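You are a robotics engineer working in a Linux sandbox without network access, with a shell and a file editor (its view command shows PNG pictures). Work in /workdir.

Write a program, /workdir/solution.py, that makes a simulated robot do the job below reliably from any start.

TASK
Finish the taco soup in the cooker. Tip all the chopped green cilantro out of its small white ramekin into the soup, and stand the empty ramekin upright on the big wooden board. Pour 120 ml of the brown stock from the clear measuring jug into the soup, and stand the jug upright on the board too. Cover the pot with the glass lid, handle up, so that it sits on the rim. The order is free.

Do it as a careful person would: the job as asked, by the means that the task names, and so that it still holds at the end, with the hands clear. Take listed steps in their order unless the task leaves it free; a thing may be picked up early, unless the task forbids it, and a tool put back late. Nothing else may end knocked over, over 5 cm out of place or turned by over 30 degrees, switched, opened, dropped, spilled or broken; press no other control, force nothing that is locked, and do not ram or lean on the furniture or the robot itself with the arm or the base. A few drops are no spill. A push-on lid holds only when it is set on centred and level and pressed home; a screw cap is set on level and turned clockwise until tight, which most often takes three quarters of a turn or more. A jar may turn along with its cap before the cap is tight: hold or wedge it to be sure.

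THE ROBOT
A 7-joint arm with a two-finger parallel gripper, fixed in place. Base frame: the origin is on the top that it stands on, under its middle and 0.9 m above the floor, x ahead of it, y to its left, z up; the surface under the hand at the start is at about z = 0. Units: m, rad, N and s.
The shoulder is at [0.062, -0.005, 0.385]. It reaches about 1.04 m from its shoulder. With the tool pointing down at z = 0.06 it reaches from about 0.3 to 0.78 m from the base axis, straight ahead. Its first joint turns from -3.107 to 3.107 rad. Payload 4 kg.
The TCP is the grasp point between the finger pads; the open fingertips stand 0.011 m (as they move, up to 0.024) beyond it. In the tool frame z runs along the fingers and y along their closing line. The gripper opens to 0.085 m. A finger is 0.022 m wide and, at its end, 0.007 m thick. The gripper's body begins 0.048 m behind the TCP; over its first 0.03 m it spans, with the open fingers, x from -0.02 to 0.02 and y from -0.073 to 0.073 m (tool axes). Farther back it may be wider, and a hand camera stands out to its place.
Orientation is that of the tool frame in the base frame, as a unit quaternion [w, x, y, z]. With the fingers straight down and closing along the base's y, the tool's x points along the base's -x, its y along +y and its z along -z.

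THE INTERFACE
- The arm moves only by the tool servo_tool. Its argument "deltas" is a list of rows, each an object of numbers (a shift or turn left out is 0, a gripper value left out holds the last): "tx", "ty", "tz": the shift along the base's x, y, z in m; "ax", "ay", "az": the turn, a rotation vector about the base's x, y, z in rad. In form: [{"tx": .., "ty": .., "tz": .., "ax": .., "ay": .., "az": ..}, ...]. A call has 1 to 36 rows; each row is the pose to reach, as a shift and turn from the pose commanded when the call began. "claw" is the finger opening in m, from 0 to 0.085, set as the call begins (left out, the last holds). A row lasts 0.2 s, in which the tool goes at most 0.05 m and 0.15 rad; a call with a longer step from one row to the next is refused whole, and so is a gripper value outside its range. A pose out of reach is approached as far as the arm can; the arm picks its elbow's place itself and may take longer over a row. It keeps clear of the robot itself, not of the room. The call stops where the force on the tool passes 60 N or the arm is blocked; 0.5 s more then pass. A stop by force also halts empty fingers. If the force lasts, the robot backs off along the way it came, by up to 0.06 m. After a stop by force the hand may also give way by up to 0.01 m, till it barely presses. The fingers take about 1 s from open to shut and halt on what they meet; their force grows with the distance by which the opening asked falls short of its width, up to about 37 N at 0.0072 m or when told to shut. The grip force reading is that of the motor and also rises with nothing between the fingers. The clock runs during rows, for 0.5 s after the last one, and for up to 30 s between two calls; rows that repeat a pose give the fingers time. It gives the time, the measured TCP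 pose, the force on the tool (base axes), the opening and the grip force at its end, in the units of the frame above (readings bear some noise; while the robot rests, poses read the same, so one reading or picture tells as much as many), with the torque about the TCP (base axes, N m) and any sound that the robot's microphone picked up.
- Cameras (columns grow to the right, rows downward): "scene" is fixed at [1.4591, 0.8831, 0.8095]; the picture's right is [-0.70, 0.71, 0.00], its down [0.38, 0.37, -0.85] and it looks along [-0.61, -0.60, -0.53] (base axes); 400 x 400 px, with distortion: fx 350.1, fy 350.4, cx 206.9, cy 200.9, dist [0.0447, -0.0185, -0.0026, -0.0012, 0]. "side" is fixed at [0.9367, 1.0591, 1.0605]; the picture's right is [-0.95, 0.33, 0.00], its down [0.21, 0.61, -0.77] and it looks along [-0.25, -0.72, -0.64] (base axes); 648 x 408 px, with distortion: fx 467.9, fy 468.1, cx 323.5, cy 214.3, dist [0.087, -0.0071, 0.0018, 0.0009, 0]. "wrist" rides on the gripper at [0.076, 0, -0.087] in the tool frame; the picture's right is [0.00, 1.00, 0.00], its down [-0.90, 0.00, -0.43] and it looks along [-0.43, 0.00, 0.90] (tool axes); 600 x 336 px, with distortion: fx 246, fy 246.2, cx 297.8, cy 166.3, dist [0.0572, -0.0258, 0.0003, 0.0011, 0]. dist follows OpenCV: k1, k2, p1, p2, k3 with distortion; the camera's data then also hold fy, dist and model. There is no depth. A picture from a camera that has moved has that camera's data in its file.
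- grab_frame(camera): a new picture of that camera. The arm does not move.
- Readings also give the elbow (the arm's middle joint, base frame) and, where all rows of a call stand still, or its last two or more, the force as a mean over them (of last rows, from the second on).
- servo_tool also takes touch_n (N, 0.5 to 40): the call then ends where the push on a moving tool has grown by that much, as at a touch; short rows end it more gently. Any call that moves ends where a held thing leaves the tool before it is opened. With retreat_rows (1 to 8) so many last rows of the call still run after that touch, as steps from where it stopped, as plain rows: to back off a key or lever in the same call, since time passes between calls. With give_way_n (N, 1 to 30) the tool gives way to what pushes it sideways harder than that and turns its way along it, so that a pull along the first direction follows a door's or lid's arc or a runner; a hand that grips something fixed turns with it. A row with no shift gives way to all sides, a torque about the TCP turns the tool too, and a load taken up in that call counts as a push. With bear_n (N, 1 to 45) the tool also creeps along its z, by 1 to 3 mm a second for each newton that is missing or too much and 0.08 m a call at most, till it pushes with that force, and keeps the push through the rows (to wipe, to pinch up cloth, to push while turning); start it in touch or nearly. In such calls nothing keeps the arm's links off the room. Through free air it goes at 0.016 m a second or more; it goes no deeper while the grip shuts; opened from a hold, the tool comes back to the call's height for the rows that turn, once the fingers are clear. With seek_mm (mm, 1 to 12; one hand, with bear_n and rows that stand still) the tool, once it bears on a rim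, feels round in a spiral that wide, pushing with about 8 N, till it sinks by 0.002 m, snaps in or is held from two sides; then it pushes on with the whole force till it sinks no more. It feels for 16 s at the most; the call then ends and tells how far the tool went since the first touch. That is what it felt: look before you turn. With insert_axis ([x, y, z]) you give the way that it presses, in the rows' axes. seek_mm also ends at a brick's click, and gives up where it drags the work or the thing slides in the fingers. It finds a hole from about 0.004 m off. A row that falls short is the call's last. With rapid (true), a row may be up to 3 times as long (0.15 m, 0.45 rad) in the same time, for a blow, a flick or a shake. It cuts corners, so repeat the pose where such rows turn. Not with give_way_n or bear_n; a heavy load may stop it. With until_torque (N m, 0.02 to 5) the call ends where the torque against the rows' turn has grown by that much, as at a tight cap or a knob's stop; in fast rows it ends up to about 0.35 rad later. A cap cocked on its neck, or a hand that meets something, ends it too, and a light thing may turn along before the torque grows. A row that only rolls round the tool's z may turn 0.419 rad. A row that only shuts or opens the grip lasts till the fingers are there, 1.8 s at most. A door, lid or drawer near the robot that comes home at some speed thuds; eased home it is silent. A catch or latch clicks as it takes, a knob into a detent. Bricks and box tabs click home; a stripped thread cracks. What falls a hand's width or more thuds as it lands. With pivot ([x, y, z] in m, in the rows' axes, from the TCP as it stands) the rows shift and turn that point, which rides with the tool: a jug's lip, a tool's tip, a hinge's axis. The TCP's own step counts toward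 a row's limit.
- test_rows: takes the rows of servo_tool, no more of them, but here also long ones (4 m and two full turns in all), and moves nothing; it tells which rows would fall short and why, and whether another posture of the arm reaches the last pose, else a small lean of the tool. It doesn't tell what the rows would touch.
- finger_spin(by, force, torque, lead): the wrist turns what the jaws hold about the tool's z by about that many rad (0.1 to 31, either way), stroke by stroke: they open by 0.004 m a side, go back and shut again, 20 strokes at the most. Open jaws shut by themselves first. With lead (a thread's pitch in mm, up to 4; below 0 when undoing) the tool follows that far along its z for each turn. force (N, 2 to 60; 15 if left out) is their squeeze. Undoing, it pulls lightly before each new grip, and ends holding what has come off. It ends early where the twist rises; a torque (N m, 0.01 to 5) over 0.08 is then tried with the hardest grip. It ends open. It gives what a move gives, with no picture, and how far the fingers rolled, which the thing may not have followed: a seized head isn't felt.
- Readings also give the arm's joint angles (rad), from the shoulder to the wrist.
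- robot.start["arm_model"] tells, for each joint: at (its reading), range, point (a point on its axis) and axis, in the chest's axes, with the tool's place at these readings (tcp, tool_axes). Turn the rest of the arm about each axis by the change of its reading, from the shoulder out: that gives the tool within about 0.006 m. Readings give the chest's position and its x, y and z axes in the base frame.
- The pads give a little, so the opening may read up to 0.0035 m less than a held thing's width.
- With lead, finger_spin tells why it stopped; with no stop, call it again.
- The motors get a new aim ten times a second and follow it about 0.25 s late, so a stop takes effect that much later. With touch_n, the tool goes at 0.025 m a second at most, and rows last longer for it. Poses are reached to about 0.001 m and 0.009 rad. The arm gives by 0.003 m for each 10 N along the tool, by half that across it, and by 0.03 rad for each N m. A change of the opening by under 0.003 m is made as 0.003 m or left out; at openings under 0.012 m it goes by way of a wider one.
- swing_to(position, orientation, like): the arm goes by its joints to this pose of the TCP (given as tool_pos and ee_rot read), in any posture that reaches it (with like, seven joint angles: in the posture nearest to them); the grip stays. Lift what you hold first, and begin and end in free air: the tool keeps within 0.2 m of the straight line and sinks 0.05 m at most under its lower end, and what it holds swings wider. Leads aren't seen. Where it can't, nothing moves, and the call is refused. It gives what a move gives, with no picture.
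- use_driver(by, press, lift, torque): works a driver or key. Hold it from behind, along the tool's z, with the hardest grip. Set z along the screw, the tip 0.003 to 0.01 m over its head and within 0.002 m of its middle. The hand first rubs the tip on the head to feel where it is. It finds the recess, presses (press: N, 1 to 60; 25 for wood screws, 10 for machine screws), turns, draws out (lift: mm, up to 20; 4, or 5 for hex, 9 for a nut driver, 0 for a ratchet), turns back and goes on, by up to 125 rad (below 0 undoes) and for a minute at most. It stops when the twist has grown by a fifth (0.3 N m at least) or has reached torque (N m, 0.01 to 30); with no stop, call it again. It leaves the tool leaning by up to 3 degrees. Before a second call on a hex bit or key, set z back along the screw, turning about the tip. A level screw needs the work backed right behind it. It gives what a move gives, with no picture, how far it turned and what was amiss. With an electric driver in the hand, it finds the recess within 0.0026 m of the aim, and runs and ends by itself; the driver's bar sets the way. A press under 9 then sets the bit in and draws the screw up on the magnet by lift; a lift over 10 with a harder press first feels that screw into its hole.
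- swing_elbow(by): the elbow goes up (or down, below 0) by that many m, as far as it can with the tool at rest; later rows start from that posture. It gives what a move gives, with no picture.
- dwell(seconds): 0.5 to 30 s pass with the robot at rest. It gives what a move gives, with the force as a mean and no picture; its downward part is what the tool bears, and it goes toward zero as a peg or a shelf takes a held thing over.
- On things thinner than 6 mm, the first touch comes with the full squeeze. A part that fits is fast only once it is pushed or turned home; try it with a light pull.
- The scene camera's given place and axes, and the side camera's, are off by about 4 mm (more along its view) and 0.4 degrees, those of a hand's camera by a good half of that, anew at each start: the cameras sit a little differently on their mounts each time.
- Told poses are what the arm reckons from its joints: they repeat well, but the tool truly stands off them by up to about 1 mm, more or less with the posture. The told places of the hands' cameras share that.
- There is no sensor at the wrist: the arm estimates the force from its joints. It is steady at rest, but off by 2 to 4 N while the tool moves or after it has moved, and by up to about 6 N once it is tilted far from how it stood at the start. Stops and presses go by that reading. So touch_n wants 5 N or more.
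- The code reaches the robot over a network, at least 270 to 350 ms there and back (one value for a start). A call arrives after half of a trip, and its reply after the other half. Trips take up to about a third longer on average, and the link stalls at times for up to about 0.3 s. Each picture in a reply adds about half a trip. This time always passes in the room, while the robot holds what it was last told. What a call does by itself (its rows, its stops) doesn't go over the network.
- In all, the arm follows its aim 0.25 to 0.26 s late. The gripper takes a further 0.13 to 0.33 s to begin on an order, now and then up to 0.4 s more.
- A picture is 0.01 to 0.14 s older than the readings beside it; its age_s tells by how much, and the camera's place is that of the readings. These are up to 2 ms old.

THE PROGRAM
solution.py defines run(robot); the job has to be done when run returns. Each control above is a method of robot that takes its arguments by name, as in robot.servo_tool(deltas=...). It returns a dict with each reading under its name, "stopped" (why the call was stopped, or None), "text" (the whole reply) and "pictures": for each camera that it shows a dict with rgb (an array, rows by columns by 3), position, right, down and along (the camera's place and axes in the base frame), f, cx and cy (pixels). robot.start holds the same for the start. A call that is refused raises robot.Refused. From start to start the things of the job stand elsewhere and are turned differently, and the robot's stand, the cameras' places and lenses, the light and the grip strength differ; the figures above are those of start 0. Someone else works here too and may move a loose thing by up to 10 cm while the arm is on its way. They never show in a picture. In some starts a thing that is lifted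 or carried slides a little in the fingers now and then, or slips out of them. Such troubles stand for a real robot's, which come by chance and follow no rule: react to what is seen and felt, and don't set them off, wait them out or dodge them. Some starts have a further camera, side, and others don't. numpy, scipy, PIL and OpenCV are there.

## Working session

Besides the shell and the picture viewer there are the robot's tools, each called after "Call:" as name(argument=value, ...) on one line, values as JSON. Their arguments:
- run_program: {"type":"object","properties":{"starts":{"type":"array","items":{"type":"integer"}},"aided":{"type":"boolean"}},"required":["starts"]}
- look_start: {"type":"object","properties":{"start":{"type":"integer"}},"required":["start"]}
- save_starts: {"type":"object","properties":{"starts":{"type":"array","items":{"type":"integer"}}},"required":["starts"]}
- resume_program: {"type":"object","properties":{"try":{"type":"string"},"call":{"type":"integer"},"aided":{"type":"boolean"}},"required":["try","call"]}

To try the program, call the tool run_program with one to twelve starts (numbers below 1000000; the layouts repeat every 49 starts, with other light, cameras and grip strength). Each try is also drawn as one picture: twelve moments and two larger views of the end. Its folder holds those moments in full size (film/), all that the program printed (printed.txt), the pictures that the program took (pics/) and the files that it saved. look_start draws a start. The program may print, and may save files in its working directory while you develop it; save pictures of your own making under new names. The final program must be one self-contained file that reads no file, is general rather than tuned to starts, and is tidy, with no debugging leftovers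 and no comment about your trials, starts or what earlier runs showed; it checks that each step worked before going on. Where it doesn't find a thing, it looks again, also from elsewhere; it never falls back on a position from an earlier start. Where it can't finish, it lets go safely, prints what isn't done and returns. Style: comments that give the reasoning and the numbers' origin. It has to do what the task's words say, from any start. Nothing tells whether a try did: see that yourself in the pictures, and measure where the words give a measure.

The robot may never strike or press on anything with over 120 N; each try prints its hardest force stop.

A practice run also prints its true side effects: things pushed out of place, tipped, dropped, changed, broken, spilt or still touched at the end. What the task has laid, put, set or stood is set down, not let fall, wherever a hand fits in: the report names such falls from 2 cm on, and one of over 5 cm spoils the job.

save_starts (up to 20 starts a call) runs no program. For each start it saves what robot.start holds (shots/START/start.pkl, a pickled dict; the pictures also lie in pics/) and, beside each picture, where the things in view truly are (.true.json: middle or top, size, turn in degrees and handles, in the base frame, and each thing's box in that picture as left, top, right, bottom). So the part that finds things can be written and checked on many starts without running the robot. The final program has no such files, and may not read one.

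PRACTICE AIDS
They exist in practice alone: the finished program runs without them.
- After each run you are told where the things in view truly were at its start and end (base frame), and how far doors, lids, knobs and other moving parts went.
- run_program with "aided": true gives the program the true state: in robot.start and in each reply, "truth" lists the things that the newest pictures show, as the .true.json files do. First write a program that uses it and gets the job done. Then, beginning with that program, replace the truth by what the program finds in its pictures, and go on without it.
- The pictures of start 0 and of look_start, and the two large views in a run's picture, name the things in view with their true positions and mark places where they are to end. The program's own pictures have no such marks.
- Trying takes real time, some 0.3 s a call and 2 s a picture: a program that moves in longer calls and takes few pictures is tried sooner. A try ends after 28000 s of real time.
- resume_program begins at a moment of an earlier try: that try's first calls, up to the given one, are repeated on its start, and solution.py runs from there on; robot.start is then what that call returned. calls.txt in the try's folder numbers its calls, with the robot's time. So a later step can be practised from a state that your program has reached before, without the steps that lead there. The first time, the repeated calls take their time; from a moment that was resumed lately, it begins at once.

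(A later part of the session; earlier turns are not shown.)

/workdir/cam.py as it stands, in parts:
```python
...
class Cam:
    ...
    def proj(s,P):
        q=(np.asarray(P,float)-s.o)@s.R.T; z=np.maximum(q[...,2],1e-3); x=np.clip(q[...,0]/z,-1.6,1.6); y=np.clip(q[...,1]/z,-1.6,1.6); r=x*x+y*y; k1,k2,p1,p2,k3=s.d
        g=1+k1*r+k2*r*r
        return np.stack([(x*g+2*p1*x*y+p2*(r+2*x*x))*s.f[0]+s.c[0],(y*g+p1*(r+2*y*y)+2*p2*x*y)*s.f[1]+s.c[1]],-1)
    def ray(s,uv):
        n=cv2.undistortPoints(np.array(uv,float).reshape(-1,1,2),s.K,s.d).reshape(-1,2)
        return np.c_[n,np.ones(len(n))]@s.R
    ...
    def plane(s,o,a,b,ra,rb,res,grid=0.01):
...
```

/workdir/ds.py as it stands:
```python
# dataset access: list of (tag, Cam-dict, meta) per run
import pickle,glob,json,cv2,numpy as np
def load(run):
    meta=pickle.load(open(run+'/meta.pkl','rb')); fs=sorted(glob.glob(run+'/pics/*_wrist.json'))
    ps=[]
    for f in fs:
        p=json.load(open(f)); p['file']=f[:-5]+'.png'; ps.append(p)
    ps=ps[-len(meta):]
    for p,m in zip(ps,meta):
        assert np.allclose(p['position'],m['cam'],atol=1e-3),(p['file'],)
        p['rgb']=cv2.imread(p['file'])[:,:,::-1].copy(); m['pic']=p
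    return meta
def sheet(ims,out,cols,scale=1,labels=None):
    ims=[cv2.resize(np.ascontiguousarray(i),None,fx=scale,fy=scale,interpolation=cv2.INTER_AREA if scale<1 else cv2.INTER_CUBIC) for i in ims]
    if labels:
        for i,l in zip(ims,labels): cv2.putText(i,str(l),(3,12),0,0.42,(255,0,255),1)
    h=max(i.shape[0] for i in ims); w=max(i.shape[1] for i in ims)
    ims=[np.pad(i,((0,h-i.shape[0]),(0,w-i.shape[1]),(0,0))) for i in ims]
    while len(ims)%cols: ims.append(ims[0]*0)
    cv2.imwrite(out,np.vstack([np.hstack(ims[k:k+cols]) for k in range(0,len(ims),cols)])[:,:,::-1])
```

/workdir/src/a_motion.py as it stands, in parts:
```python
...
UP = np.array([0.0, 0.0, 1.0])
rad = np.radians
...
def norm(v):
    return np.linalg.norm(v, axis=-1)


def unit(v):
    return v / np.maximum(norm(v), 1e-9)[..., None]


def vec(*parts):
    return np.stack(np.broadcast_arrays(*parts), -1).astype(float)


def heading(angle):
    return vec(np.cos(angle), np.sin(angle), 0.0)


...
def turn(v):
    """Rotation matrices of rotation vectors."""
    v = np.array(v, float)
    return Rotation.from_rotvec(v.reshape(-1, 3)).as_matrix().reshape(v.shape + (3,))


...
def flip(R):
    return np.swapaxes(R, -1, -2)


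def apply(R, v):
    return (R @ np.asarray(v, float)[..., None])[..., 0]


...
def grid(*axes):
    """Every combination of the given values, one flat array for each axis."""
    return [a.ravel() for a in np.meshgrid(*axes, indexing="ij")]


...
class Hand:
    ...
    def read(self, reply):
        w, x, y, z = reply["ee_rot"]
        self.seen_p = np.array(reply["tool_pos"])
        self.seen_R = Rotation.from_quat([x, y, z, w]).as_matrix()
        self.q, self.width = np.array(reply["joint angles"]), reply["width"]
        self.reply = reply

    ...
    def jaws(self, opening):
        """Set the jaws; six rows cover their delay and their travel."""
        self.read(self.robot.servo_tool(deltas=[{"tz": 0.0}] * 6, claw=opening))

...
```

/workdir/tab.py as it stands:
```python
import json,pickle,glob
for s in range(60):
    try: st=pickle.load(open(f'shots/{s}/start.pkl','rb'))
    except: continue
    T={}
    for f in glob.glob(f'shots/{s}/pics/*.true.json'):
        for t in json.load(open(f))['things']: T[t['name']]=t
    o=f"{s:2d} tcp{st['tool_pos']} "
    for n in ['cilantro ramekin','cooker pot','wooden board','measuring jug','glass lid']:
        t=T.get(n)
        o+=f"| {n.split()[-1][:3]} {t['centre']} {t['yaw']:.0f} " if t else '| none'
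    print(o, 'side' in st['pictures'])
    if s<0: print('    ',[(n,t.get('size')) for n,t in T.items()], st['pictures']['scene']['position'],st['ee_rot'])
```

View /workdir/v/a.png

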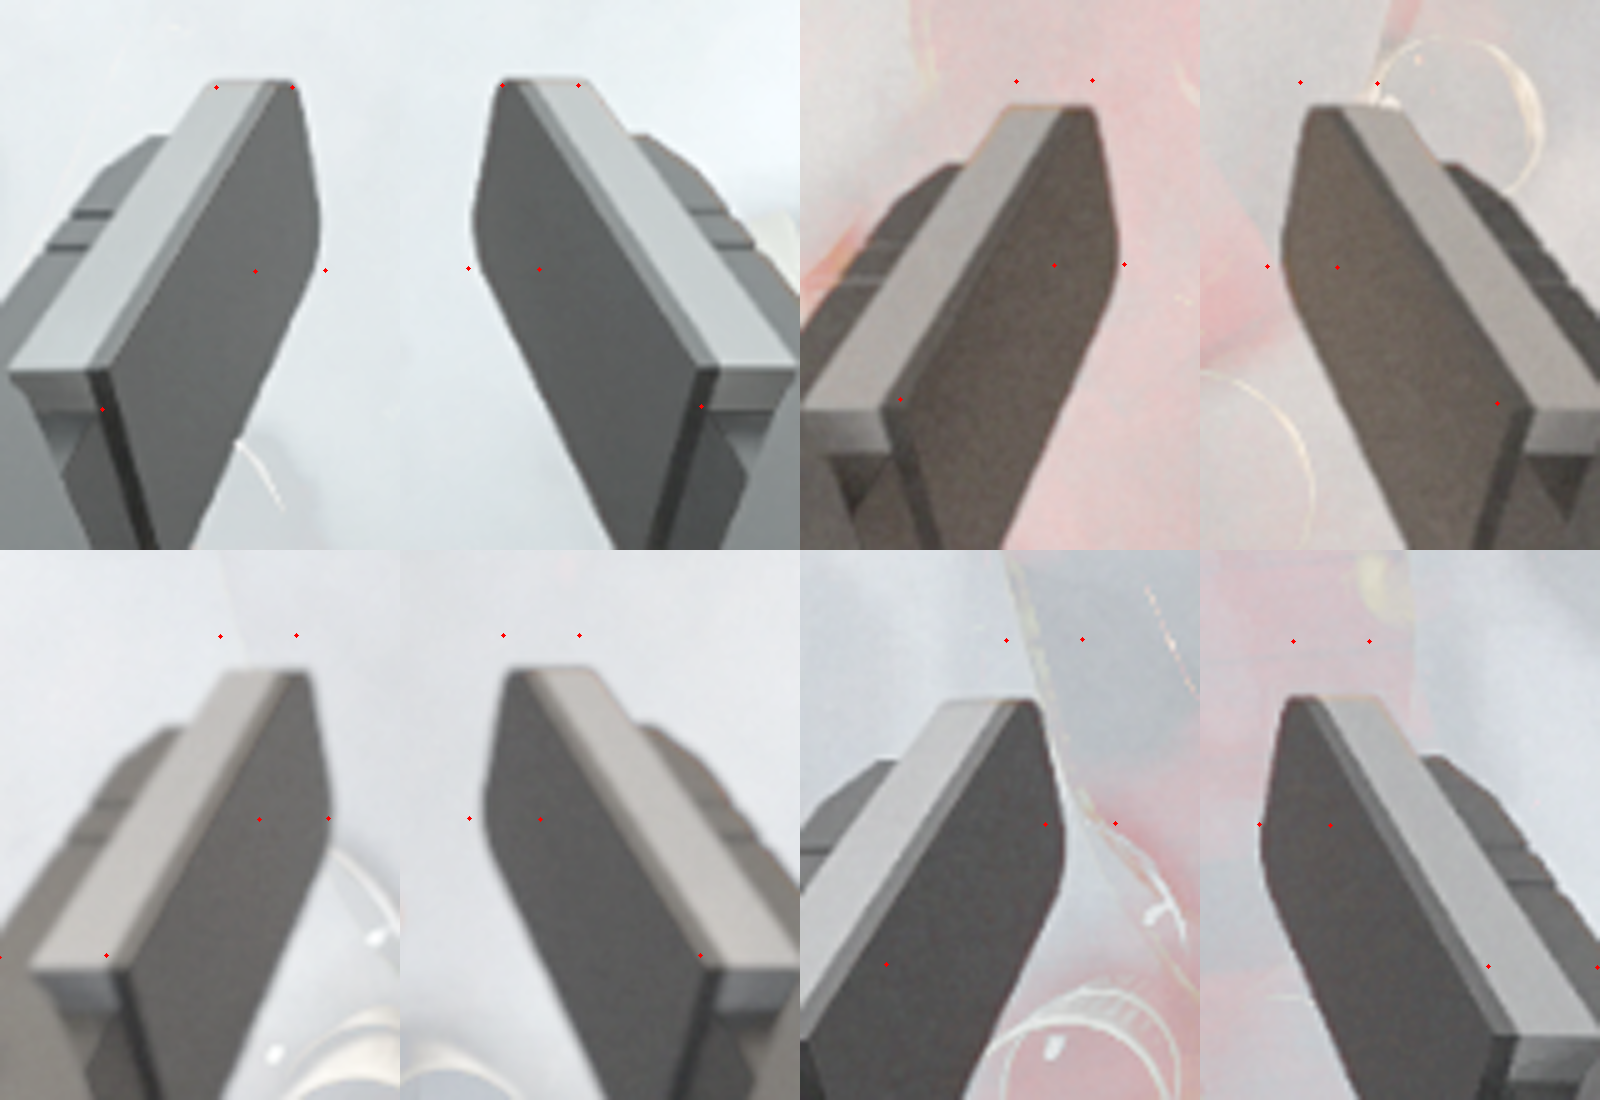

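```bash
cd /workdir && cat > t2.py <<'E'
import ds,cv2,numpy as np,glob,json,pickle
from cam import Cam
np.set_printoptions(precision=2,suppress=True,linewidth=200)
def ring(r0,r1,z,n=200,k=1):
    t=np.random.rand(n)*6.283; r=r0+np.random.rand(n)*(r1-r0); return np.c_[r*np.cos(t)*k,r*np.sin(t),np.full(n,z)]
def Rz(a): return np.array([[np.cos(a),-np.sin(a),0],[np.sin(a),np.cos(a),0],[0,0,1]])
regs={'teal':('pot',ring(.131,.142,.2,k=1.2)),'soup':('pot',ring(0,.06,.135)),'wood':('board',ring(0,.07,.032)+[-.12,.05,0]),'green':('ramekin',ring(0,.02,.033)),'stock':('jug',ring(0,.025,.03)-[.0155,0,0]),'glass':('lid',ring(.04,.09,.02)),'bar':('lid',np.c_[np.linspace(-.04,.04,50),np.zeros(50),np.full(50,.073)])}
for r in (0,3,8,24,25,26,32,41):
    L=ds.load('runs/013_start%d'%r)
    px=np.vstack([d['pic']['rgb'][:195:3,::3].reshape(-1,3) for d in L[:6]]).astype(float)+4
    lg=np.log(px); ab=np.c_[lg[:,0]-lg[:,1],lg[:,2]-lg[:,1]]
    ok=(px.max(1)<250)&(px.min(1)>110)
    w=np.median(ab[ok],0); print('start',r,'white',w,'level',[int(np.percentile(d['pic']['rgb'].min(2),80)) for d in L[:6]])
    for k,(n,P) in regs.items():
        out=[]
        for d in L[:6]:
            t=d['truth'][n]; c=Cam(d['pic']); W=P@Rz(np.radians(t['yaw'])).T+[*t['centre'][:2],0]; u=c.proj(W)
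            v=(u[:,0]>0)&(u[:,0]<599)&(u[:,1]>0)&((u[:,1]<195)|((abs(u[:,0]-298)<70)&(u[:,1]<310)))
            if v.mean()>.5:
                q=d['pic']['rgb'][u[v,1].astype(int),u[v,0].astype(int)].astype(float)+4; l=np.log(q)
                out.append('%.2f %.2f %3d'%(*(np.median(np.c_[l[:,0]-l[:,1],l[:,2]-l[:,1]],0)-w),np.median(q[:,1])))
        print('   %-6s'%k,' | '.join(out))
E
python3 t2.py; python3 tab.py | head -5
```

```text
start 0 white [-0.04  0.01] level [156, 157, 183, 188, 151, 171]
   teal   -0.17 0.05  72 | -0.18 0.05  60
   soup   0.28 -0.24 103 | 0.47 -0.57  70
   wood   0.29 -0.37 157 | 0.34 -0.54 154 | 0.36 -0.57 129
   green  -0.54 -0.92  58 | -0.57 -1.14  49
   stock  0.35 -0.52  90 | 0.30 -0.38 110 | 0.37 -0.61  98 | 0.37 -0.55  82
   glass  -0.03 -0.01 182
   bar    
start 3 white [ 0.03 -0.02] level [74, 149, 169, 182, 166, 194]
   teal   -0.17 0.04  59 | -0.17 0.04  69 | -0.18 0.04  72
   soup   0.50 -0.77  85 | 0.47 -0.59  94 | 0.51 -0.78  79
   wood   0.39 -0.62 134
   green  -0.52 -1.26  59
   stock  0.45 -0.82  66 | 0.45 -0.84  68
   glass  -0.02 -0.02 149 | -0.01 -0.02 162
   bar    -0.00 -0.03  45 | -0.03 -0.01  55
start 8 white [0.   0.01] level [87, 189, 178, 184, 177, 176]
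   teal   -0.18 0.04  65 | -0.17 0.04  68 | -0.17 0.04  72
   soup   0.49 -0.65  88 | 0.46 -0.53  86 | 0.48 -0.61  85
   wood   0.39 -0.64 118
   green  -0.55 -1.16  56 | -0.54 -1.15  52 | -0.53 -1.13  52
   stock  0.39 -0.60  93 | 0.40 -0.66  85
   glass  -0.02 -0.01 185 | -0.02 -0.01 166
   bar    -0.02 -0.01 135 | -0.03 -0.00  86
start 24 white [-0.01  0.01] level [149, 178, 187, 177, 200, 173]
   teal   -0.19 0.09  79 | -0.19 0.09  83
   soup   0.23 -0.15 129 | 0.41 -0.43  98
   wood   0.31 -0.44 159 | 0.36 -0.58 151 | 0.38 -0.61 116
   green  -0.60 -1.31  53
   stock  0.27 -0.31  94 | 0.30 -0.34 103 | 0.39 -0.65  88 | 0.28 -0.33  96
   glass  -0.03 0.01 178
   bar    -0.04 0.03  65
start 25 white [-0.03  0.04] level [154, 172, 172, 170, 163, 155]
   teal   -0.18 0.05  63 | -0.18 0.05  63 | -0.18 0.06  64
   soup   0.51 -0.74  85 | 0.50 -0.73  82 | 0.51 -0.75  72
   wood   0.39 -0.62 124 | 0.41 -0.63 105
   green  -0.57 -1.29  54
   stock  0.44 -0.81  72
   glass  -0.02 -0.01 149 | -0.02 -0.01 165 | -0.02 -0.01 152
   bar    -0.04 0.00  47 | -0.03 0.02  51
start 26 white [-0.03  0.05] level [164, 165, 158, 180, 152, 181]
   teal   -0.18 0.05  60 | -0.17 0.05  60 | -0.18 0.06  62
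   soup   0.50 -0.72  87 | 0.49 -0.69  81 | 0.50 -0.77  72
   wood   0.40 -0.61 125 | 0.39 -0.60 118 | 0.38 -0.60 126
   green  -0.55 -1.15  51 | -0.61 -1.24  46 | -0.58 -1.27  43
   stock  0.41 -0.82  65
   glass  -0.03 -0.00 160 | -0.04 -0.00 143
   bar    -0.01 -0.00  60 | -0.03 0.01  54
start 32 white [-0.07  0.03] level [115, 169, 181, 177, 156, 171]
   teal   -0.18 0.05  63 | -0.17 0.04  62 | -0.19 0.06  65
   soup   0.47 -0.66  93 | 0.27 -0.18 116 | 0.49 -0.71  78
   wood   0.39 -0.66 153 | 0.38 -0.66 143
   green  -0.57 -1.15  49 | -0.55 -1.24  62 | -0.56 -1.18  52
   stock  0.36 -0.54  88 | 0.40 -0.76  85
   glass  -0.03 -0.01 181 | -0.03 -0.01 188
   bar    0.03 -0.04 110 | -0.09 0.01  58
start 41 white [-0.03  0.03] level [133, 161, 150, 137, 175, 199]
   teal   -0.16 0.04  71 | -0.17 0.05  76
   soup   0.28 -0.25 115 | 0.42 -0.45  95
   wood   0.34 -0.49 135 | 0.38 -0.63 120 | 0.38 -0.62 132
   green  -0.60 -1.31  48
   stock  0.33 -0.43  76 | 0.27 -0.30  83 | 0.37 -0.61  72 | 0.35 -0.51  79
   glass  -0.03 -0.01 139
   bar    -0.05 0.01  39
 0 tcp[0.3835, 0.198, 0.5522] | ram [0.588, 0.103, 0.023] 140 | pot [0.55, -0.15, 0.14] 180 | boa [1.027, -0.044, 0.016] -177 | jug [0.902, 0.358, 0.073] 66 | lid [0.051, 0.385, 0.04] 1  True
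 1 tcp[0.2475, 0.3878, 0.4399] | ram [0.769, 0.263, 0.023] 20 | pot [0.6, 0.5, 0.14] 0 | boa [0.123, 0.393, 0.016] 3 | jug [0.533, -0.038, 0.073] -124 | lid [0.9, 0.02, 0.04] 0  True
 2 tcp[0.3638, -0.2812, 0.5201] | ram [0.619, 0.123, 0.023] 95 | pot [0.55, -0.15, 0.14] 180 | boa [1.027, -0.044, 0.016] -177 | jug [0.875, 0.362, 0.073] -49 | lid [0.112, 0.347, 0.04] 166  True
 3 tcp[0.3605, 0.1082, 0.5084] | ram [0.539, 0.241, 0.023] -32 | pot [0.6, 0.5, 0.14] 0 | boa [0.123, 0.393, 0.016] 3 | jug [0.329, -0.064, 0.073] 86 | lid [0.973, -0.038, 0.04] 4  True
 4 tcp[0.448, 0.0781, 0.496] | ram [0.6, 0.111, 0.023] 52 | pot [0.55, -0.15, 0.14] 180 | boa [1.027, -0.044, 0.016] -177 | jug [0.801, 0.379, 0.073] 113 | lid [0.083, 0.36, 0.04] 179  TrueException ignored on flushing sys.stdout:
BrokenPipeError: [Errno 32] Broken pipe
```

```bash
cd /workdir && cat > t3.py <<'E'
import ds,cv2,numpy as np
from cam import Cam
ims=[];lab=[]
for r in (0,3,8,24,25,26,32,41):
    L=[d for d in ds.load('runs/013_start%d'%r) if d['tag']=='jug']
    for d in L[:2]:
        c=Cam(d['pic']); t=d['truth']['jug']; u=c.proj(np.array(t['centre'])).astype(int)
        im=np.pad(d['pic']['rgb'],((120,120),(120,120),(0,0)))[u[1]+120-115:u[1]+120+95,u[0]:u[0]+240]
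        ims.append(im); lab.append(r)
ds.sheet(ims,'v/a.png',4,1.8,lab)
E
python3 t3.py
```

```text
(no output)
```

View /workdir/v/a.png

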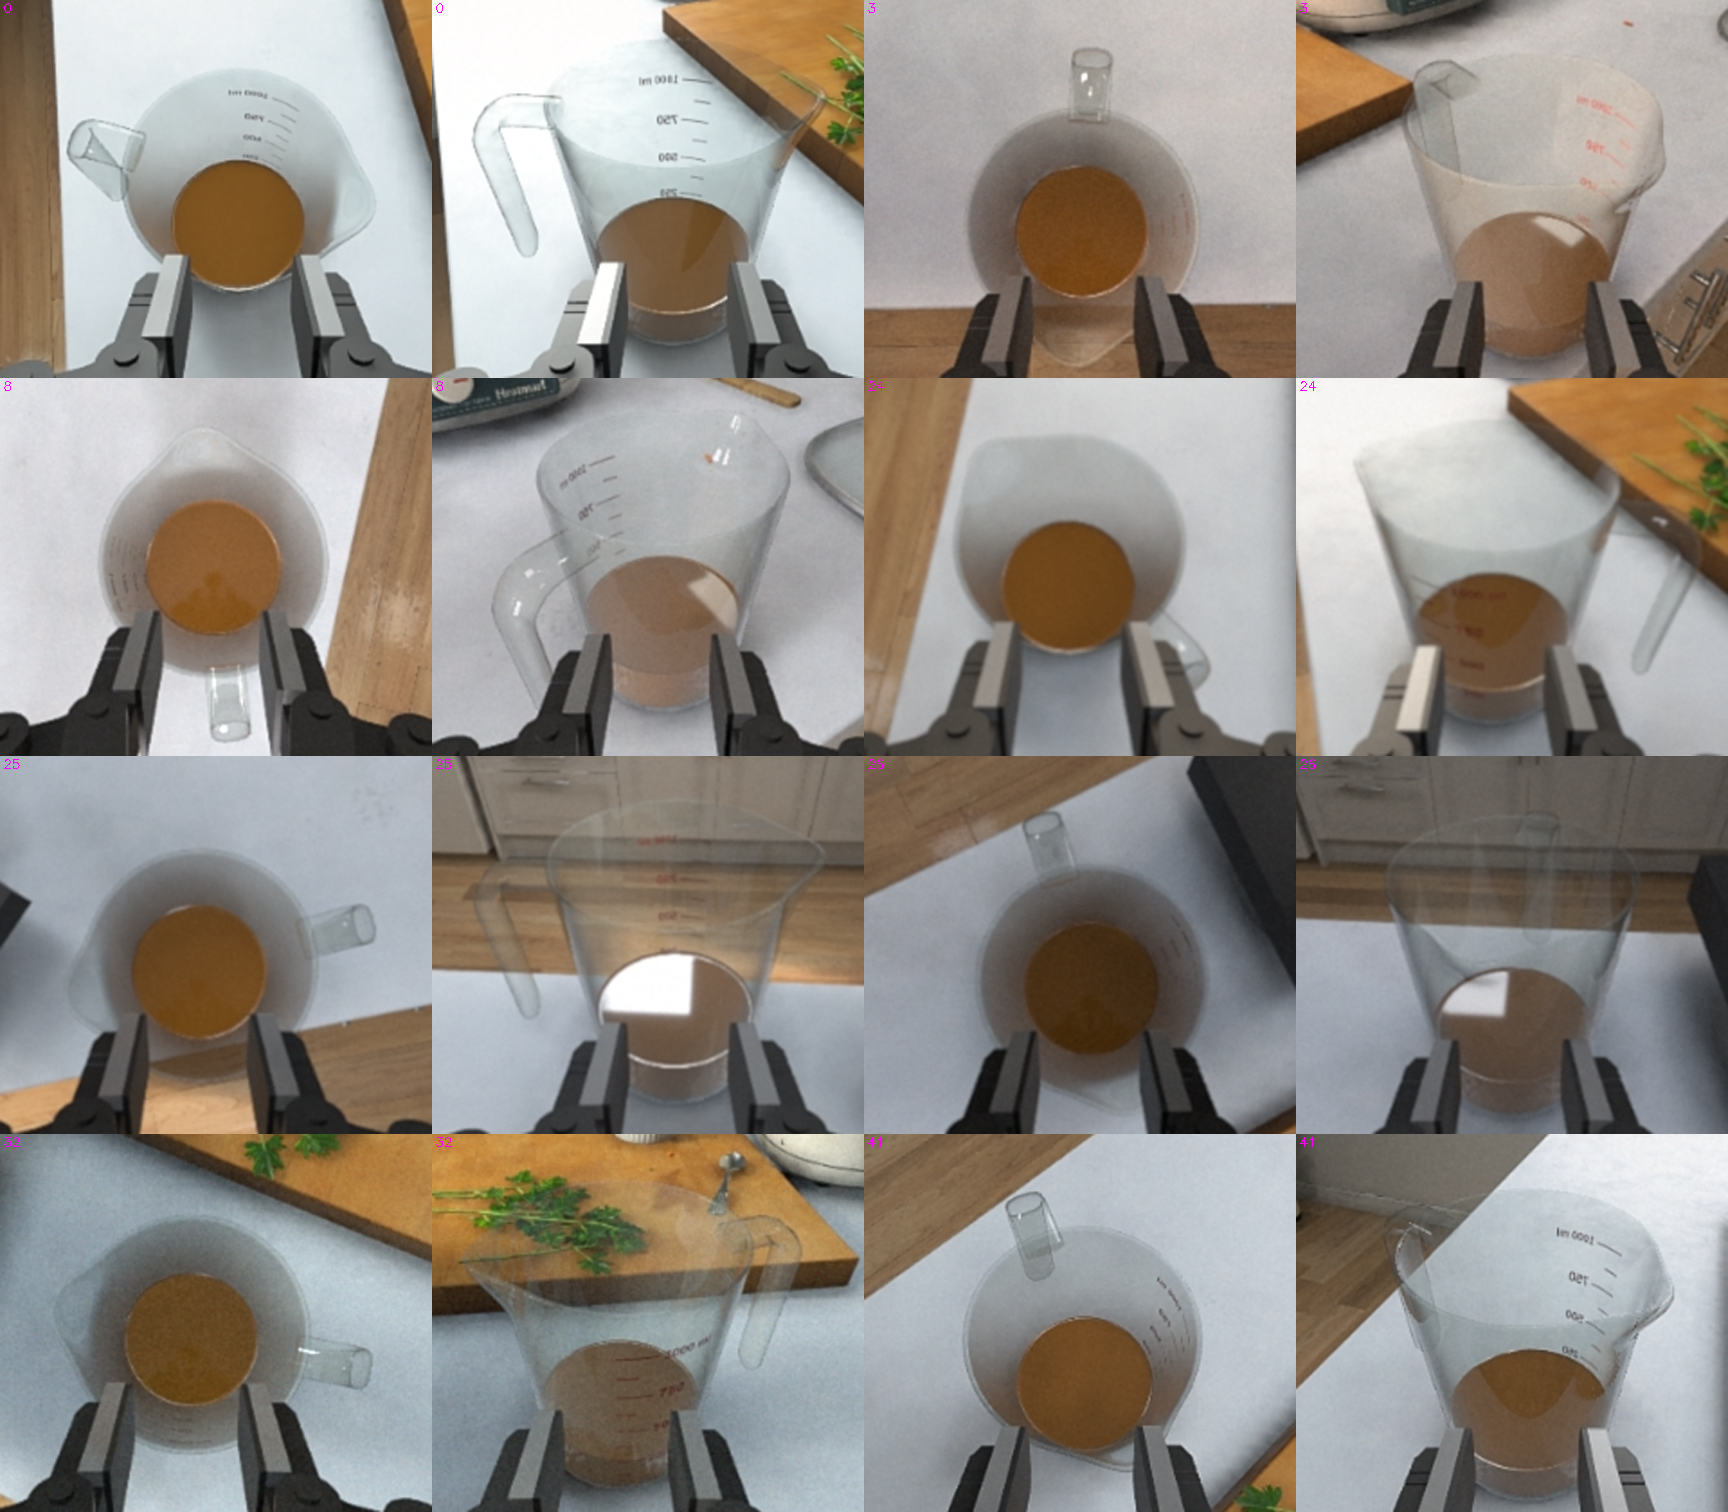

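```bash
cd /workdir && cat > src/b_see.py <<'E'


# ------------------------------------------------------------------ pictures

CAMERA_P = np.array([0.076, 0.0, -0.087])
CAMERA_R = np.array([[0, -0.9031, -0.4295], [1, 0, 0], [0, -0.4295, 0.9031]])
# What the wide open fingers hide of the picture, with 12 px to spare for the camera's mount.
FINGERS = np.array([[0, 336], [30, 275], [120, 248], [165, 200], [190, 187], [220, 187],
                    [230, 245], [198, 322], [400, 322], [366, 245], [376, 187], [406, 187],
                    [431, 200], [476, 248], [566, 275], [600, 336]])


def ramp(value, zero, one):
    return np.clip((value - zero) / (one - zero), 0, 1)


class View:
    """A wrist picture with its camera, and maps of the colours that matter (NaN where the
    fingers are). shift is the camera's error of place, white the colour of the counter."""

    def __init__(self, picture, shift=np.zeros(3), white=np.ones(3), hidden=FINGERS):
        u, _, v = np.linalg.svd([picture[k] for k in ("right", "down", "along")])
        self.axes = u @ v
        self.eye = np.array(picture["position"]) + shift @ self.axes
        self.focal = np.array([picture["f"], picture.get("fy", picture["f"])])
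        self.middle = np.array([picture["cx"], picture["cy"]])
        self.dist = picture.get("dist", np.zeros(5))
        rgb = cv2.GaussianBlur((picture["rgb"] / white + 4).astype(np.float32), (0, 0), 0.7)
        r, g, b = cv2.split(rgb)
        grey, red, blue = rgb.mean(2), np.log(r / g), np.log(b / g)
        bright = np.percentile(rgb.min(2), 90)
        around = cv2.morphologyEx(grey, cv2.MORPH_CLOSE, np.ones((25, 25)))
        plain = ramp(np.hypot(red, blue), 0.25, 0.12)
        # As logs of red / green and blue / green, the cooker's teal is -0.18, 0.05, the
        # cilantro -0.55, -1.2, and stock, soup and wood 0.27 to 0.5, -0.3 to -0.8.
        self.maps = {
            "grey": grey / bright, "warm": (r - b) / bright,
            "teal": ramp(np.hypot(red + 0.19, (blue - 0.06) / 1.5), 0.14, 0.07),
            "green": ramp(red, -0.1, -0.25) * ramp(blue, -0.2, -0.45),
            "brown": ramp(red, 0.1, 0.2) * ramp(blue, -0.1, -0.25),
            "pale": plain * ramp(grey / bright, 0.3, 0.5),
            "dark": plain * ramp(grey / around, 0.7, 0.5)}
        for name in ("grey", "teal", "brown"):
            self.maps["not " + name] = 1 - self.maps[name]
        if hidden is not None:
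            for image in self.maps.values():
                cv2.fillPoly(image, [hidden], np.nan)

    def pixels(self, P):
        q = (P - self.eye) @ self.axes.T
        x, y = np.moveaxis(np.clip(q[..., :2] / np.maximum(q[..., 2:], 1e-3), -1.5, 1.5), -1, 0)
        k1, k2, p1, p2, k3 = self.dist
        r = x * x + y * y
        gain = 1 + r * (k1 + r * (k2 + r * k3)) + 2 * (p1 * y + p2 * x)
        return vec(x * gain + p2 * r, y * gain + p1 * r) * self.focal + self.middle

    def sample(self, colour, uv):
        table = uv.reshape(-1, uv.shape[-2], 2).astype(np.float32)
        values = cv2.remap(self.maps[colour], table, None, cv2.INTER_LINEAR, borderValue=np.nan)
        return values.reshape(uv.shape[:-1])

    def step(self, colour, curve, reach):
        """How much more of a colour there is to the left of a curve than to its right, at
        reach pixels either side, for each of its points; 0 where it is out of sight."""
        uv = self.pixels(curve)
        left = unit(np.gradient(uv, axis=-2))[..., ::-1] * [reach, -reach]
        return np.nan_to_num(self.sample(colour, uv + left) - self.sample(colour, uv - left))


def settle(score, guess, span, finest=1.0):
    """The values near a guess with the best score(values, reach), on ever finer grids. Edges
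    are felt from 6 px away at first, and from one at the end."""
    best, offsets = np.array(guess, float), vec(*grid(*[np.linspace(-1, 1, 5)] * len(guess)))
    for level in range(9):
        tries = best + offsets * span * 0.6 ** level
        scores = score(tries, max(6 * 0.6 ** level, finest))
        best = tries[np.argmax(scores)]
    return best, scores.max()


def line(a, b, count):
    return np.linspace(a, b, count)


def calibrate(pictures):
    """The camera's shift on its mount and the colour of the counter, from pictures taken with
    open jaws. The brightest of them, pixel by pixel, leaves the dark pads on a light ground."""
    rgb = np.array([p["rgb"] for p in pictures])
    light = rgb[(rgb.min(3) > 110) & (rgb.max(3) < 250)]
    white = np.median(light / light[:, 1:2], 0) if len(light) else np.ones(3)
    pose = dict(zip(("right", "down", "along"), CAMERA_R.T), position=CAMERA_P, rgb=rgb.max(0))
    view = View({**pictures[0], **pose}, hidden=None)
    # The right pad's outline: across its tip, down its end, and back along its far edge.
    edges = [line([0.011, 0.0485, 0.0114], [0.011, 0.043, 0.0114], 8),
             line([0.009, 0.0426, 0.011], [-0.008, 0.0426, 0.011], 12),
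             line([-0.0105, 0.0426, 0.007], [-0.0105, 0.0426, -0.02], 16)]
    edges += [e[::-1] * [1, -1, 1] for e in edges]

    def score(shifts, reach):
        moved = [e - apply(CAMERA_R, shifts)[:, None] for e in edges]
        return np.mean([np.tanh(view.step("not grey", e, reach) / 0.3).mean(1) for e in moved], 0)

    return settle(score, np.zeros(3), 0.005)[0], white
E
cat > S.py <<'E'
# dev: load motion + perception as a module
import numpy as np
exec(open('/workdir/src/a_motion.py').read()); exec(open('/workdir/src/b_see.py').read())
np.set_printoptions(precision=2,suppress=True,linewidth=200)
E
cat > t4.py <<'E'
from S import *
import ds
ims=[]
for r in (0,3,8,24,25,26,32,41):
    L=ds.load('runs/013_start%d'%r); ps=[d['pic'] for d in L[:6]]
    sh,w=calibrate(ps); print(r,sh*1000,calibrate(ps[:4])[0]*1000,calibrate(ps[2:])[0]*1000,w)
    pose=dict(zip(("right","down","along"),CAMERA_R.T),position=CAMERA_P)
    v=View({**ps[0],**pose},sh); m=np.max([p['rgb'] for p in ps],0)
    im=cv2.resize(m[185:295,370:450],None,fx=5,fy=5,interpolation=cv2.INTER_CUBIC)
    for e in [line([0.011, 0.0485, 0.0114], [0.011, 0.043, 0.0114], 8),line([0.009, 0.0426, 0.011], [-0.008, 0.0426, 0.011], 12),line([-0.0105, 0.0426, 0.007], [-0.0105, 0.0426, -0.02], 16),np.array([[.011,.0426,-.0261]])]:
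        for u in v.pixels(e): cv2.circle(im,(int((u[0]-370+.5)*5),int((u[1]-185+.5)*5)),1,(255,0,0),-1)
    ims.append(im)
ds.sheet(ims,'v/a.png',4)
E
python3 t4.py
```

```text
0 [-0.61  0.78  0.33] [-0.56  0.79  0.34] [-0.61  0.78  0.33] [0.96 1.   1.01]
3 [-0.88 -1.46  1.55] [-0.88 -1.46  1.55] [-0.84 -1.42  1.56] [1.03 1.   0.98]
8 [ 1.21 -2.53 -5.06] [ 1.21 -2.53 -5.06] [ 1.22 -2.56 -5.15] [1.   1.   1.02]
24 [-1.56 -2.79 -0.36] [-1.54 -2.82 -0.26] [-1.61 -2.73 -0.29] [0.98 1.   1.02]
25 [-0.96 -1.05 -0.81] [-0.96 -1.07 -0.73] [-0.94 -0.91 -0.89] [0.97 1.   1.04]
26 [-0.65 -0.85 -1.35] [-0.65 -0.88 -1.29] [-0.65 -0.85 -1.35] [0.97 1.   1.05]
32 [ 2.02 -1.93  3.63] [ 1.99 -1.94  3.66] [ 2.03 -1.91  3.71] [0.93 1.   1.03]
41 [ 2.65 -4.39  5.83] [ 2.62 -4.43  5.93] [ 2.62 -4.36  5.85] [0.97 1.   1.04]
```

View /workdir/v/a.png

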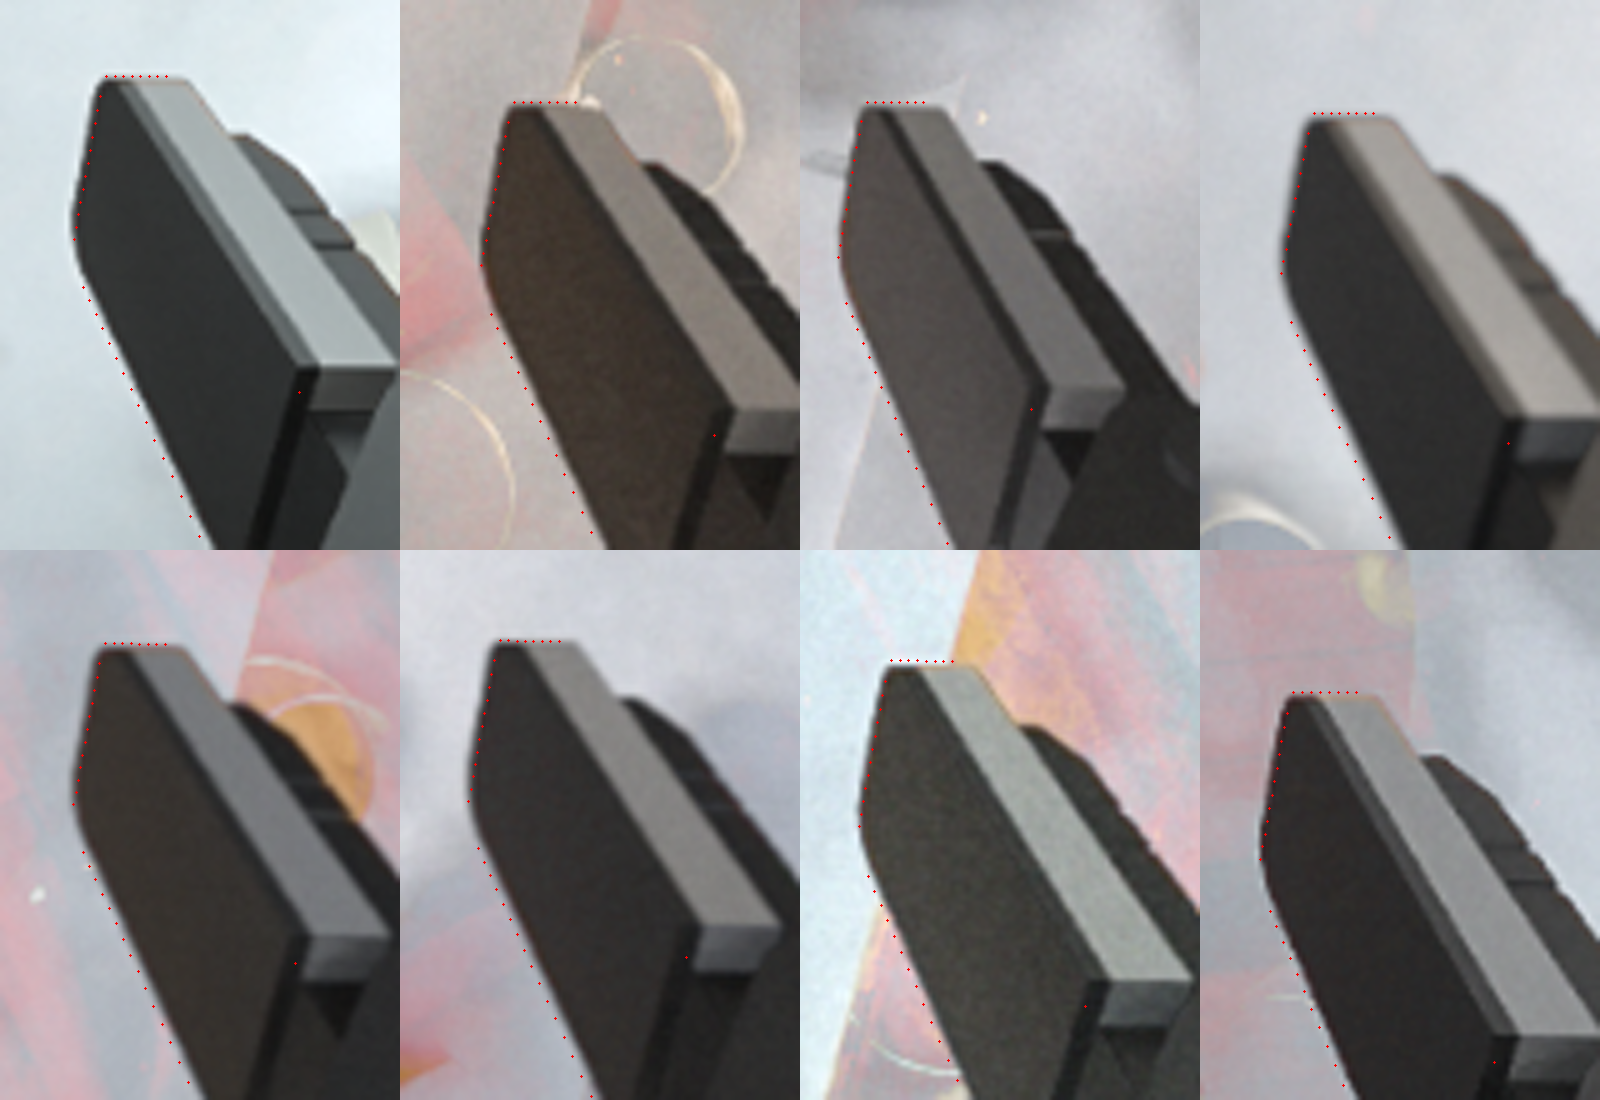

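```bash
cd /workdir && cat > ba.py <<'E'
from S import *
import ds,pickle,sys
from cam import Cam
def ba(L):
    sift=cv2.SIFT_create(contrastThreshold=0.015); F=[]
    for d in L:
        g=cv2.cvtColor(d['pic']['rgb'],cv2.COLOR_RGB2GRAY); m=np.full(g.shape,255,np.uint8); cv2.fillPoly(m,[FINGERS],0)
        if d['width']<0.08: cv2.fillPoly(m,[np.array([[235,175],[360,175],[570,336],[30,336]])],0)
        k,de=sift.detectAndCompute(g,m); c=Cam(d['pic']); uv=np.array([a.pt for a in k])-0.25
        n=c.ray(uv)@c.R.T; F.append((c,n,de))
    M=[]; bf=cv2.BFMatcher()
    for i in range(len(F)):
        for j in range(i):
            if norm(F[i][0].o-F[j][0].o)<0.08: continue
            mm=[a for a,b in bf.knnMatch(F[i][2],F[j][2],k=2) if a.distance<0.7*b.distance]
            for a in mm: M.append((i,j,*F[i][1][a.queryIdx],*F[j][1][a.trainIdx]))
    M=np.array(M); I,J=M[:,:2].T.astype(int); O=np.array([f[0].o for f in F]); R=np.array([f[0].R for f in F])
    def res(x):
        o=O+x[:3]@R; Q=turn(x[3:]); a=unit(apply(flip(R[I]),M[:,2:5]@Q.T)); b=unit(apply(flip(R[J]),M[:,5:8]@Q.T)); t=o[J]-o[I]
        n=np.cross(a,b); return 246*(t*n).sum(1)/np.sqrt(norm(np.cross(t,a))**2+norm(np.cross(t,b))**2)
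    ok=abs(res(np.zeros(6)))<5; x=np.zeros(6)
    for s in(1.5,.7,.4):
        r=least_squares(lambda x:res(x)[ok],x,loss='cauchy',f_scale=s,x_scale=.001); x=r.x
    e=res(x)[ok]; sd=np.sqrt(np.diag(np.linalg.inv(r.jac.T@r.jac)))*.4
    return x,sd,ok.sum(),np.median(abs(e))
if __name__=='__main__':
  out={}
  for r in (0,3,8,24,25,26,32,41):
    L=[d for d in ds.load('runs/013_start%d'%r) if d['tag'].split()[0] in('survey','pot','board','jug','lid','ramekin','last')]
    x,sd,n,e=ba(L); sh,w=calibrate([d['pic'] for d in L[:6]]); out[r]=x
    tip=(np.array([0,0,0.005])-CAMERA_P)@CAMERA_R
    eq=x[:3]+np.cross(x[3:],tip)
    print(r,n,'%.2f'%e,x*1000,'sd',sd*1000,'| at tip',eq*1000,'fingers',sh*1000,'diff',(sh-eq)*1000)
  pickle.dump(out,open('ba.pkl','wb'))
E
python3 ba.py
```

```text
0 802 0.19 [-0.4306  2.0484 -0.6763 -2.8707  3.5755 -0.7366] sd [0.3348 0.461  0.7829 0.4143 0.1982 0.4572] | at tip [ 0.0046  2.3806 -0.7599] fingers [-0.6062  0.7802  0.3284] diff [-0.6109 -1.6004  1.0883]
3 586 0.29 [-0.581   0.3175  3.0893 -1.9817  1.0008  0.426 ] sd [0.3056 0.5043 1.4268 0.6911 0.3811 0.5294] | at tip [-0.4776  0.5468  3.0316] fingers [-0.8773 -1.4622  1.5498] diff [-0.3998 -2.009  -1.4818]
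8 727 0.24 [ 1.9178 -0.8311  0.0835 -1.2185 -1.7049 -0.1317] sd [0.3303 0.3058 1.4689 0.5077 0.3318 0.5877] | at tip [ 1.7243 -0.6901  0.048 ] fingers [ 1.214  -2.528  -5.0626] diff [-0.5103 -1.8379 -5.1106]
24 776 0.21 [-1.741  -1.8902 -2.4475 -0.0743  2.3463 -0.0156] sd [0.2194 0.3914 0.7728 0.4227 0.1998 0.3471] | at tip [-1.469  -1.8816 -2.4496] fingers [-1.5642 -2.788  -0.3643] diff [-0.0953 -0.9064  2.0854]
25 765 0.22 [-0.7336 -0.1891 -2.1729 -2.0868 -0.9488  1.9673] sd [0.2348 0.2668 0.889  0.4323 0.2511 0.4772] | at tip [-0.9007  0.0523 -2.2337] fingers [-0.9637 -1.0467 -0.8136] diff [-0.063  -1.099   1.4201]
26 502 0.22 [-0.4353  1.4062 -2.1845 -0.003  -0.5621  4.7211] sd [0.2763 0.4954 1.3939 0.5934 0.3705 0.6302] | at tip [-0.6379  1.4066 -2.1846] fingers [-0.646  -0.8523 -1.346 ] diff [-0.0081 -2.2588  0.8386]
32 522 0.42 [ 1.6442 -1.1634  2.6941 -2.7013  6.8625 -5.0106] sd [0.3616 0.6258 1.2142 0.7606 0.4688 0.6847] | at tip [ 2.5842 -0.8508  2.6155] fingers [ 2.0156 -1.9326  3.6316] diff [-0.5687 -1.0818  1.0161]
41 711 0.22 [ 2.1968 -2.5645  5.1951 -0.6568  2.7184  1.8219] sd [0.2474 0.4965 0.7572 0.5412 0.2706 0.4335] | at tip [ 2.4583 -2.4885  5.1759] fingers [ 2.6477 -4.3854  5.8327] diff [ 0.1894 -1.8969  0.6567]
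```

```bash
cd /workdir && cat > t4.py <<'E'
from S import *
import ds,pickle
B=pickle.load(open('ba.pkl','rb')); V=[]
tip=(np.array([0,0,0.005])-CAMERA_P)@CAMERA_R
for r in B:
    L=ds.load('runs/013_start%d'%r); ps=[d['pic'] for d in L[:6]]
    sh,w=calibrate(ps); eq=B[r][:3]+np.cross(B[r][3:],tip); eq[2]=sh[2]
    pose=dict(zip(("right","down","along"),CAMERA_R.T),position=CAMERA_P,rgb=np.max([p['rgb'] for p in ps],0))
    v=View({**ps[0],**pose},eq,hidden=None)
    out=[]
    for f in (lambda t:line([0.011,0.048,0.011+t],[0.011,0.044,0.011+t],8),lambda t:line([0.008,0.0426+t/4,0.011],[-0.006,0.0426+t/4,0.011],12),lambda t:line([-0.011+t,0.0426,0.005],[-0.011+t,0.0426,-0.02],16),lambda t:line([0.011,0.0496+t/4,0.004],[0.011,0.0496+t/4,0.009],16)):
        ts=np.arange(-4,4,.05)/1000; E=np.array([f(t) for t in ts])
        out+=[ts[np.argmax(v.step('not grey',e,1).mean(1))]*1000 for e in (E,E[:,::-1]*[1,-1,1])]
    V.append(out); print(r,np.array(out))
print(np.mean(V,0))
E
python3 t4.py
```

```text
0 [-2.7  -2.75  1.25 -2.65  1.35 -1.25  1.15 -4.  ]
3 [-3.15 -3.2   1.   -1.65  0.65 -1.05 -4.   -3.8 ]
8 [-3.65 -2.85  1.55 -2.8   0.85 -0.95 -0.7  -4.  ]
24 [-1.25 -1.95 -0.85 -1.1   1.2   0.45  1.   -1.55]
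25 [-2.1  -2.2  -1.3  -1.05  0.85  0.35 -0.35 -1.75]
26 [-3.8  -3.9  -0.75 -0.1  -0.2  -0.55 -4.   -3.8 ]
32 [-2.45 -0.95  1.3  -3.65  1.75 -0.55  3.1  -1.  ]
41 [-3.45 -3.45 -1.35  1.05 -0.35  0.05 -2.75 -2.25]
[-2.82 -2.66  0.11 -1.49  0.76 -0.44 -0.82 -2.77]
```

```bash
cd /workdir && python3 - <<'E'
s=open('src/b_see.py').read()
s=s.replace("""[line([0.011, 0.0485, 0.0114], [0.011, 0.043, 0.0114], 8),
             line([0.009, 0.0426, 0.011], [-0.008, 0.0426, 0.011], 12),
             line([-0.0105, 0.0426, 0.007], [-0.0105, 0.0426, -0.02], 16)]""","""[line([0.011, 0.048, 0.0084], [0.011, 0.043, 0.0084], 8),
             line([0.008, 0.0418, 0.0084], [-0.006, 0.0418, 0.0084], 12),
             line([-0.0108, 0.0426, 0.003], [-0.0108, 0.0426, -0.02], 16)]""")
open('src/b_see.py','w').write(s)
E
cat > t4.py <<'E'
from S import *
import ds,pickle
B=pickle.load(open('ba.pkl','rb')); V=[]
tip=(np.array([0,0,0.005])-CAMERA_P)@CAMERA_R
for r in B:
    L=ds.load('runs/013_start%d'%r); ps=[d['pic'] for d in L[:6]]
    sh,w=calibrate(ps); eq=B[r][:3]+np.cross(B[r][3:],tip); V.append((sh-eq)*1000); print(r,sh*1000,V[-1])
print(np.mean(V,0),np.std(V,0))
E
python3 t4.py
cat > t5.py <<'E'
# rectified truth-aligned averages of things, to read their shapes
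from S import *
import ds,pickle
from cam import Cam
B=pickle.load(open('ba.pkl','rb'))
def cam(d,r):
    c=Cam(d['pic']); c.o=c.o+B[r][:3]@c.R; c.R=turn(B[r][3:]).T@c.R; return c
def foot(n,t):
    a=rad(t['yaw']); c=np.array([*t['centre'][:2],t['foot_top_z'][0]])
    if n=='jug': return c-0.0155*heading(a),a+np.pi
    if n=='pot': c[2]=0
    return c,a
if __name__=='__main__':
  ims=[]
  for n,z,hx,hy in (('pot',.198,.23,.17),('lid',.008,.18,.15)):
    for r in (3,25):
        d=[d for d in ds.load('runs/013_start%d'%r) if d['tag']==n][0]; p,a=foot(n,d['truth'][n])
        ims.append(cam(d,r).plane(p+z*UP,heading(a),heading(a+np.pi/2),(-hx,hx),(-hy,hy),.00055,0.02)[:,:,::-1])
  ds.sheet(ims,'v/a.png',2)
E
python3 t5.py
```

```text
0 [-0.56  2.2  -0.62] [-0.57 -0.18  0.14]
3 [-0.84  0.05  0.53] [-0.36 -0.5  -2.5 ]
8 [ 1.24 -1.12 -5.99] [-0.49 -0.43 -6.04]
24 [-1.58 -1.55 -1.15] [-0.11  0.33  1.3 ]
25 [-0.94  0.22 -1.65] [-0.04  0.16  0.58]
26 [-0.63  0.58 -2.25] [ 0.01 -0.83 -0.06]
32 [ 1.97 -0.51  2.53] [-0.61  0.34 -0.09]
41 [ 2.62 -3.15  4.91] [ 0.16 -0.67 -0.27]
[-0.25 -0.22 -0.87] [0.27 0.43 2.21]
```

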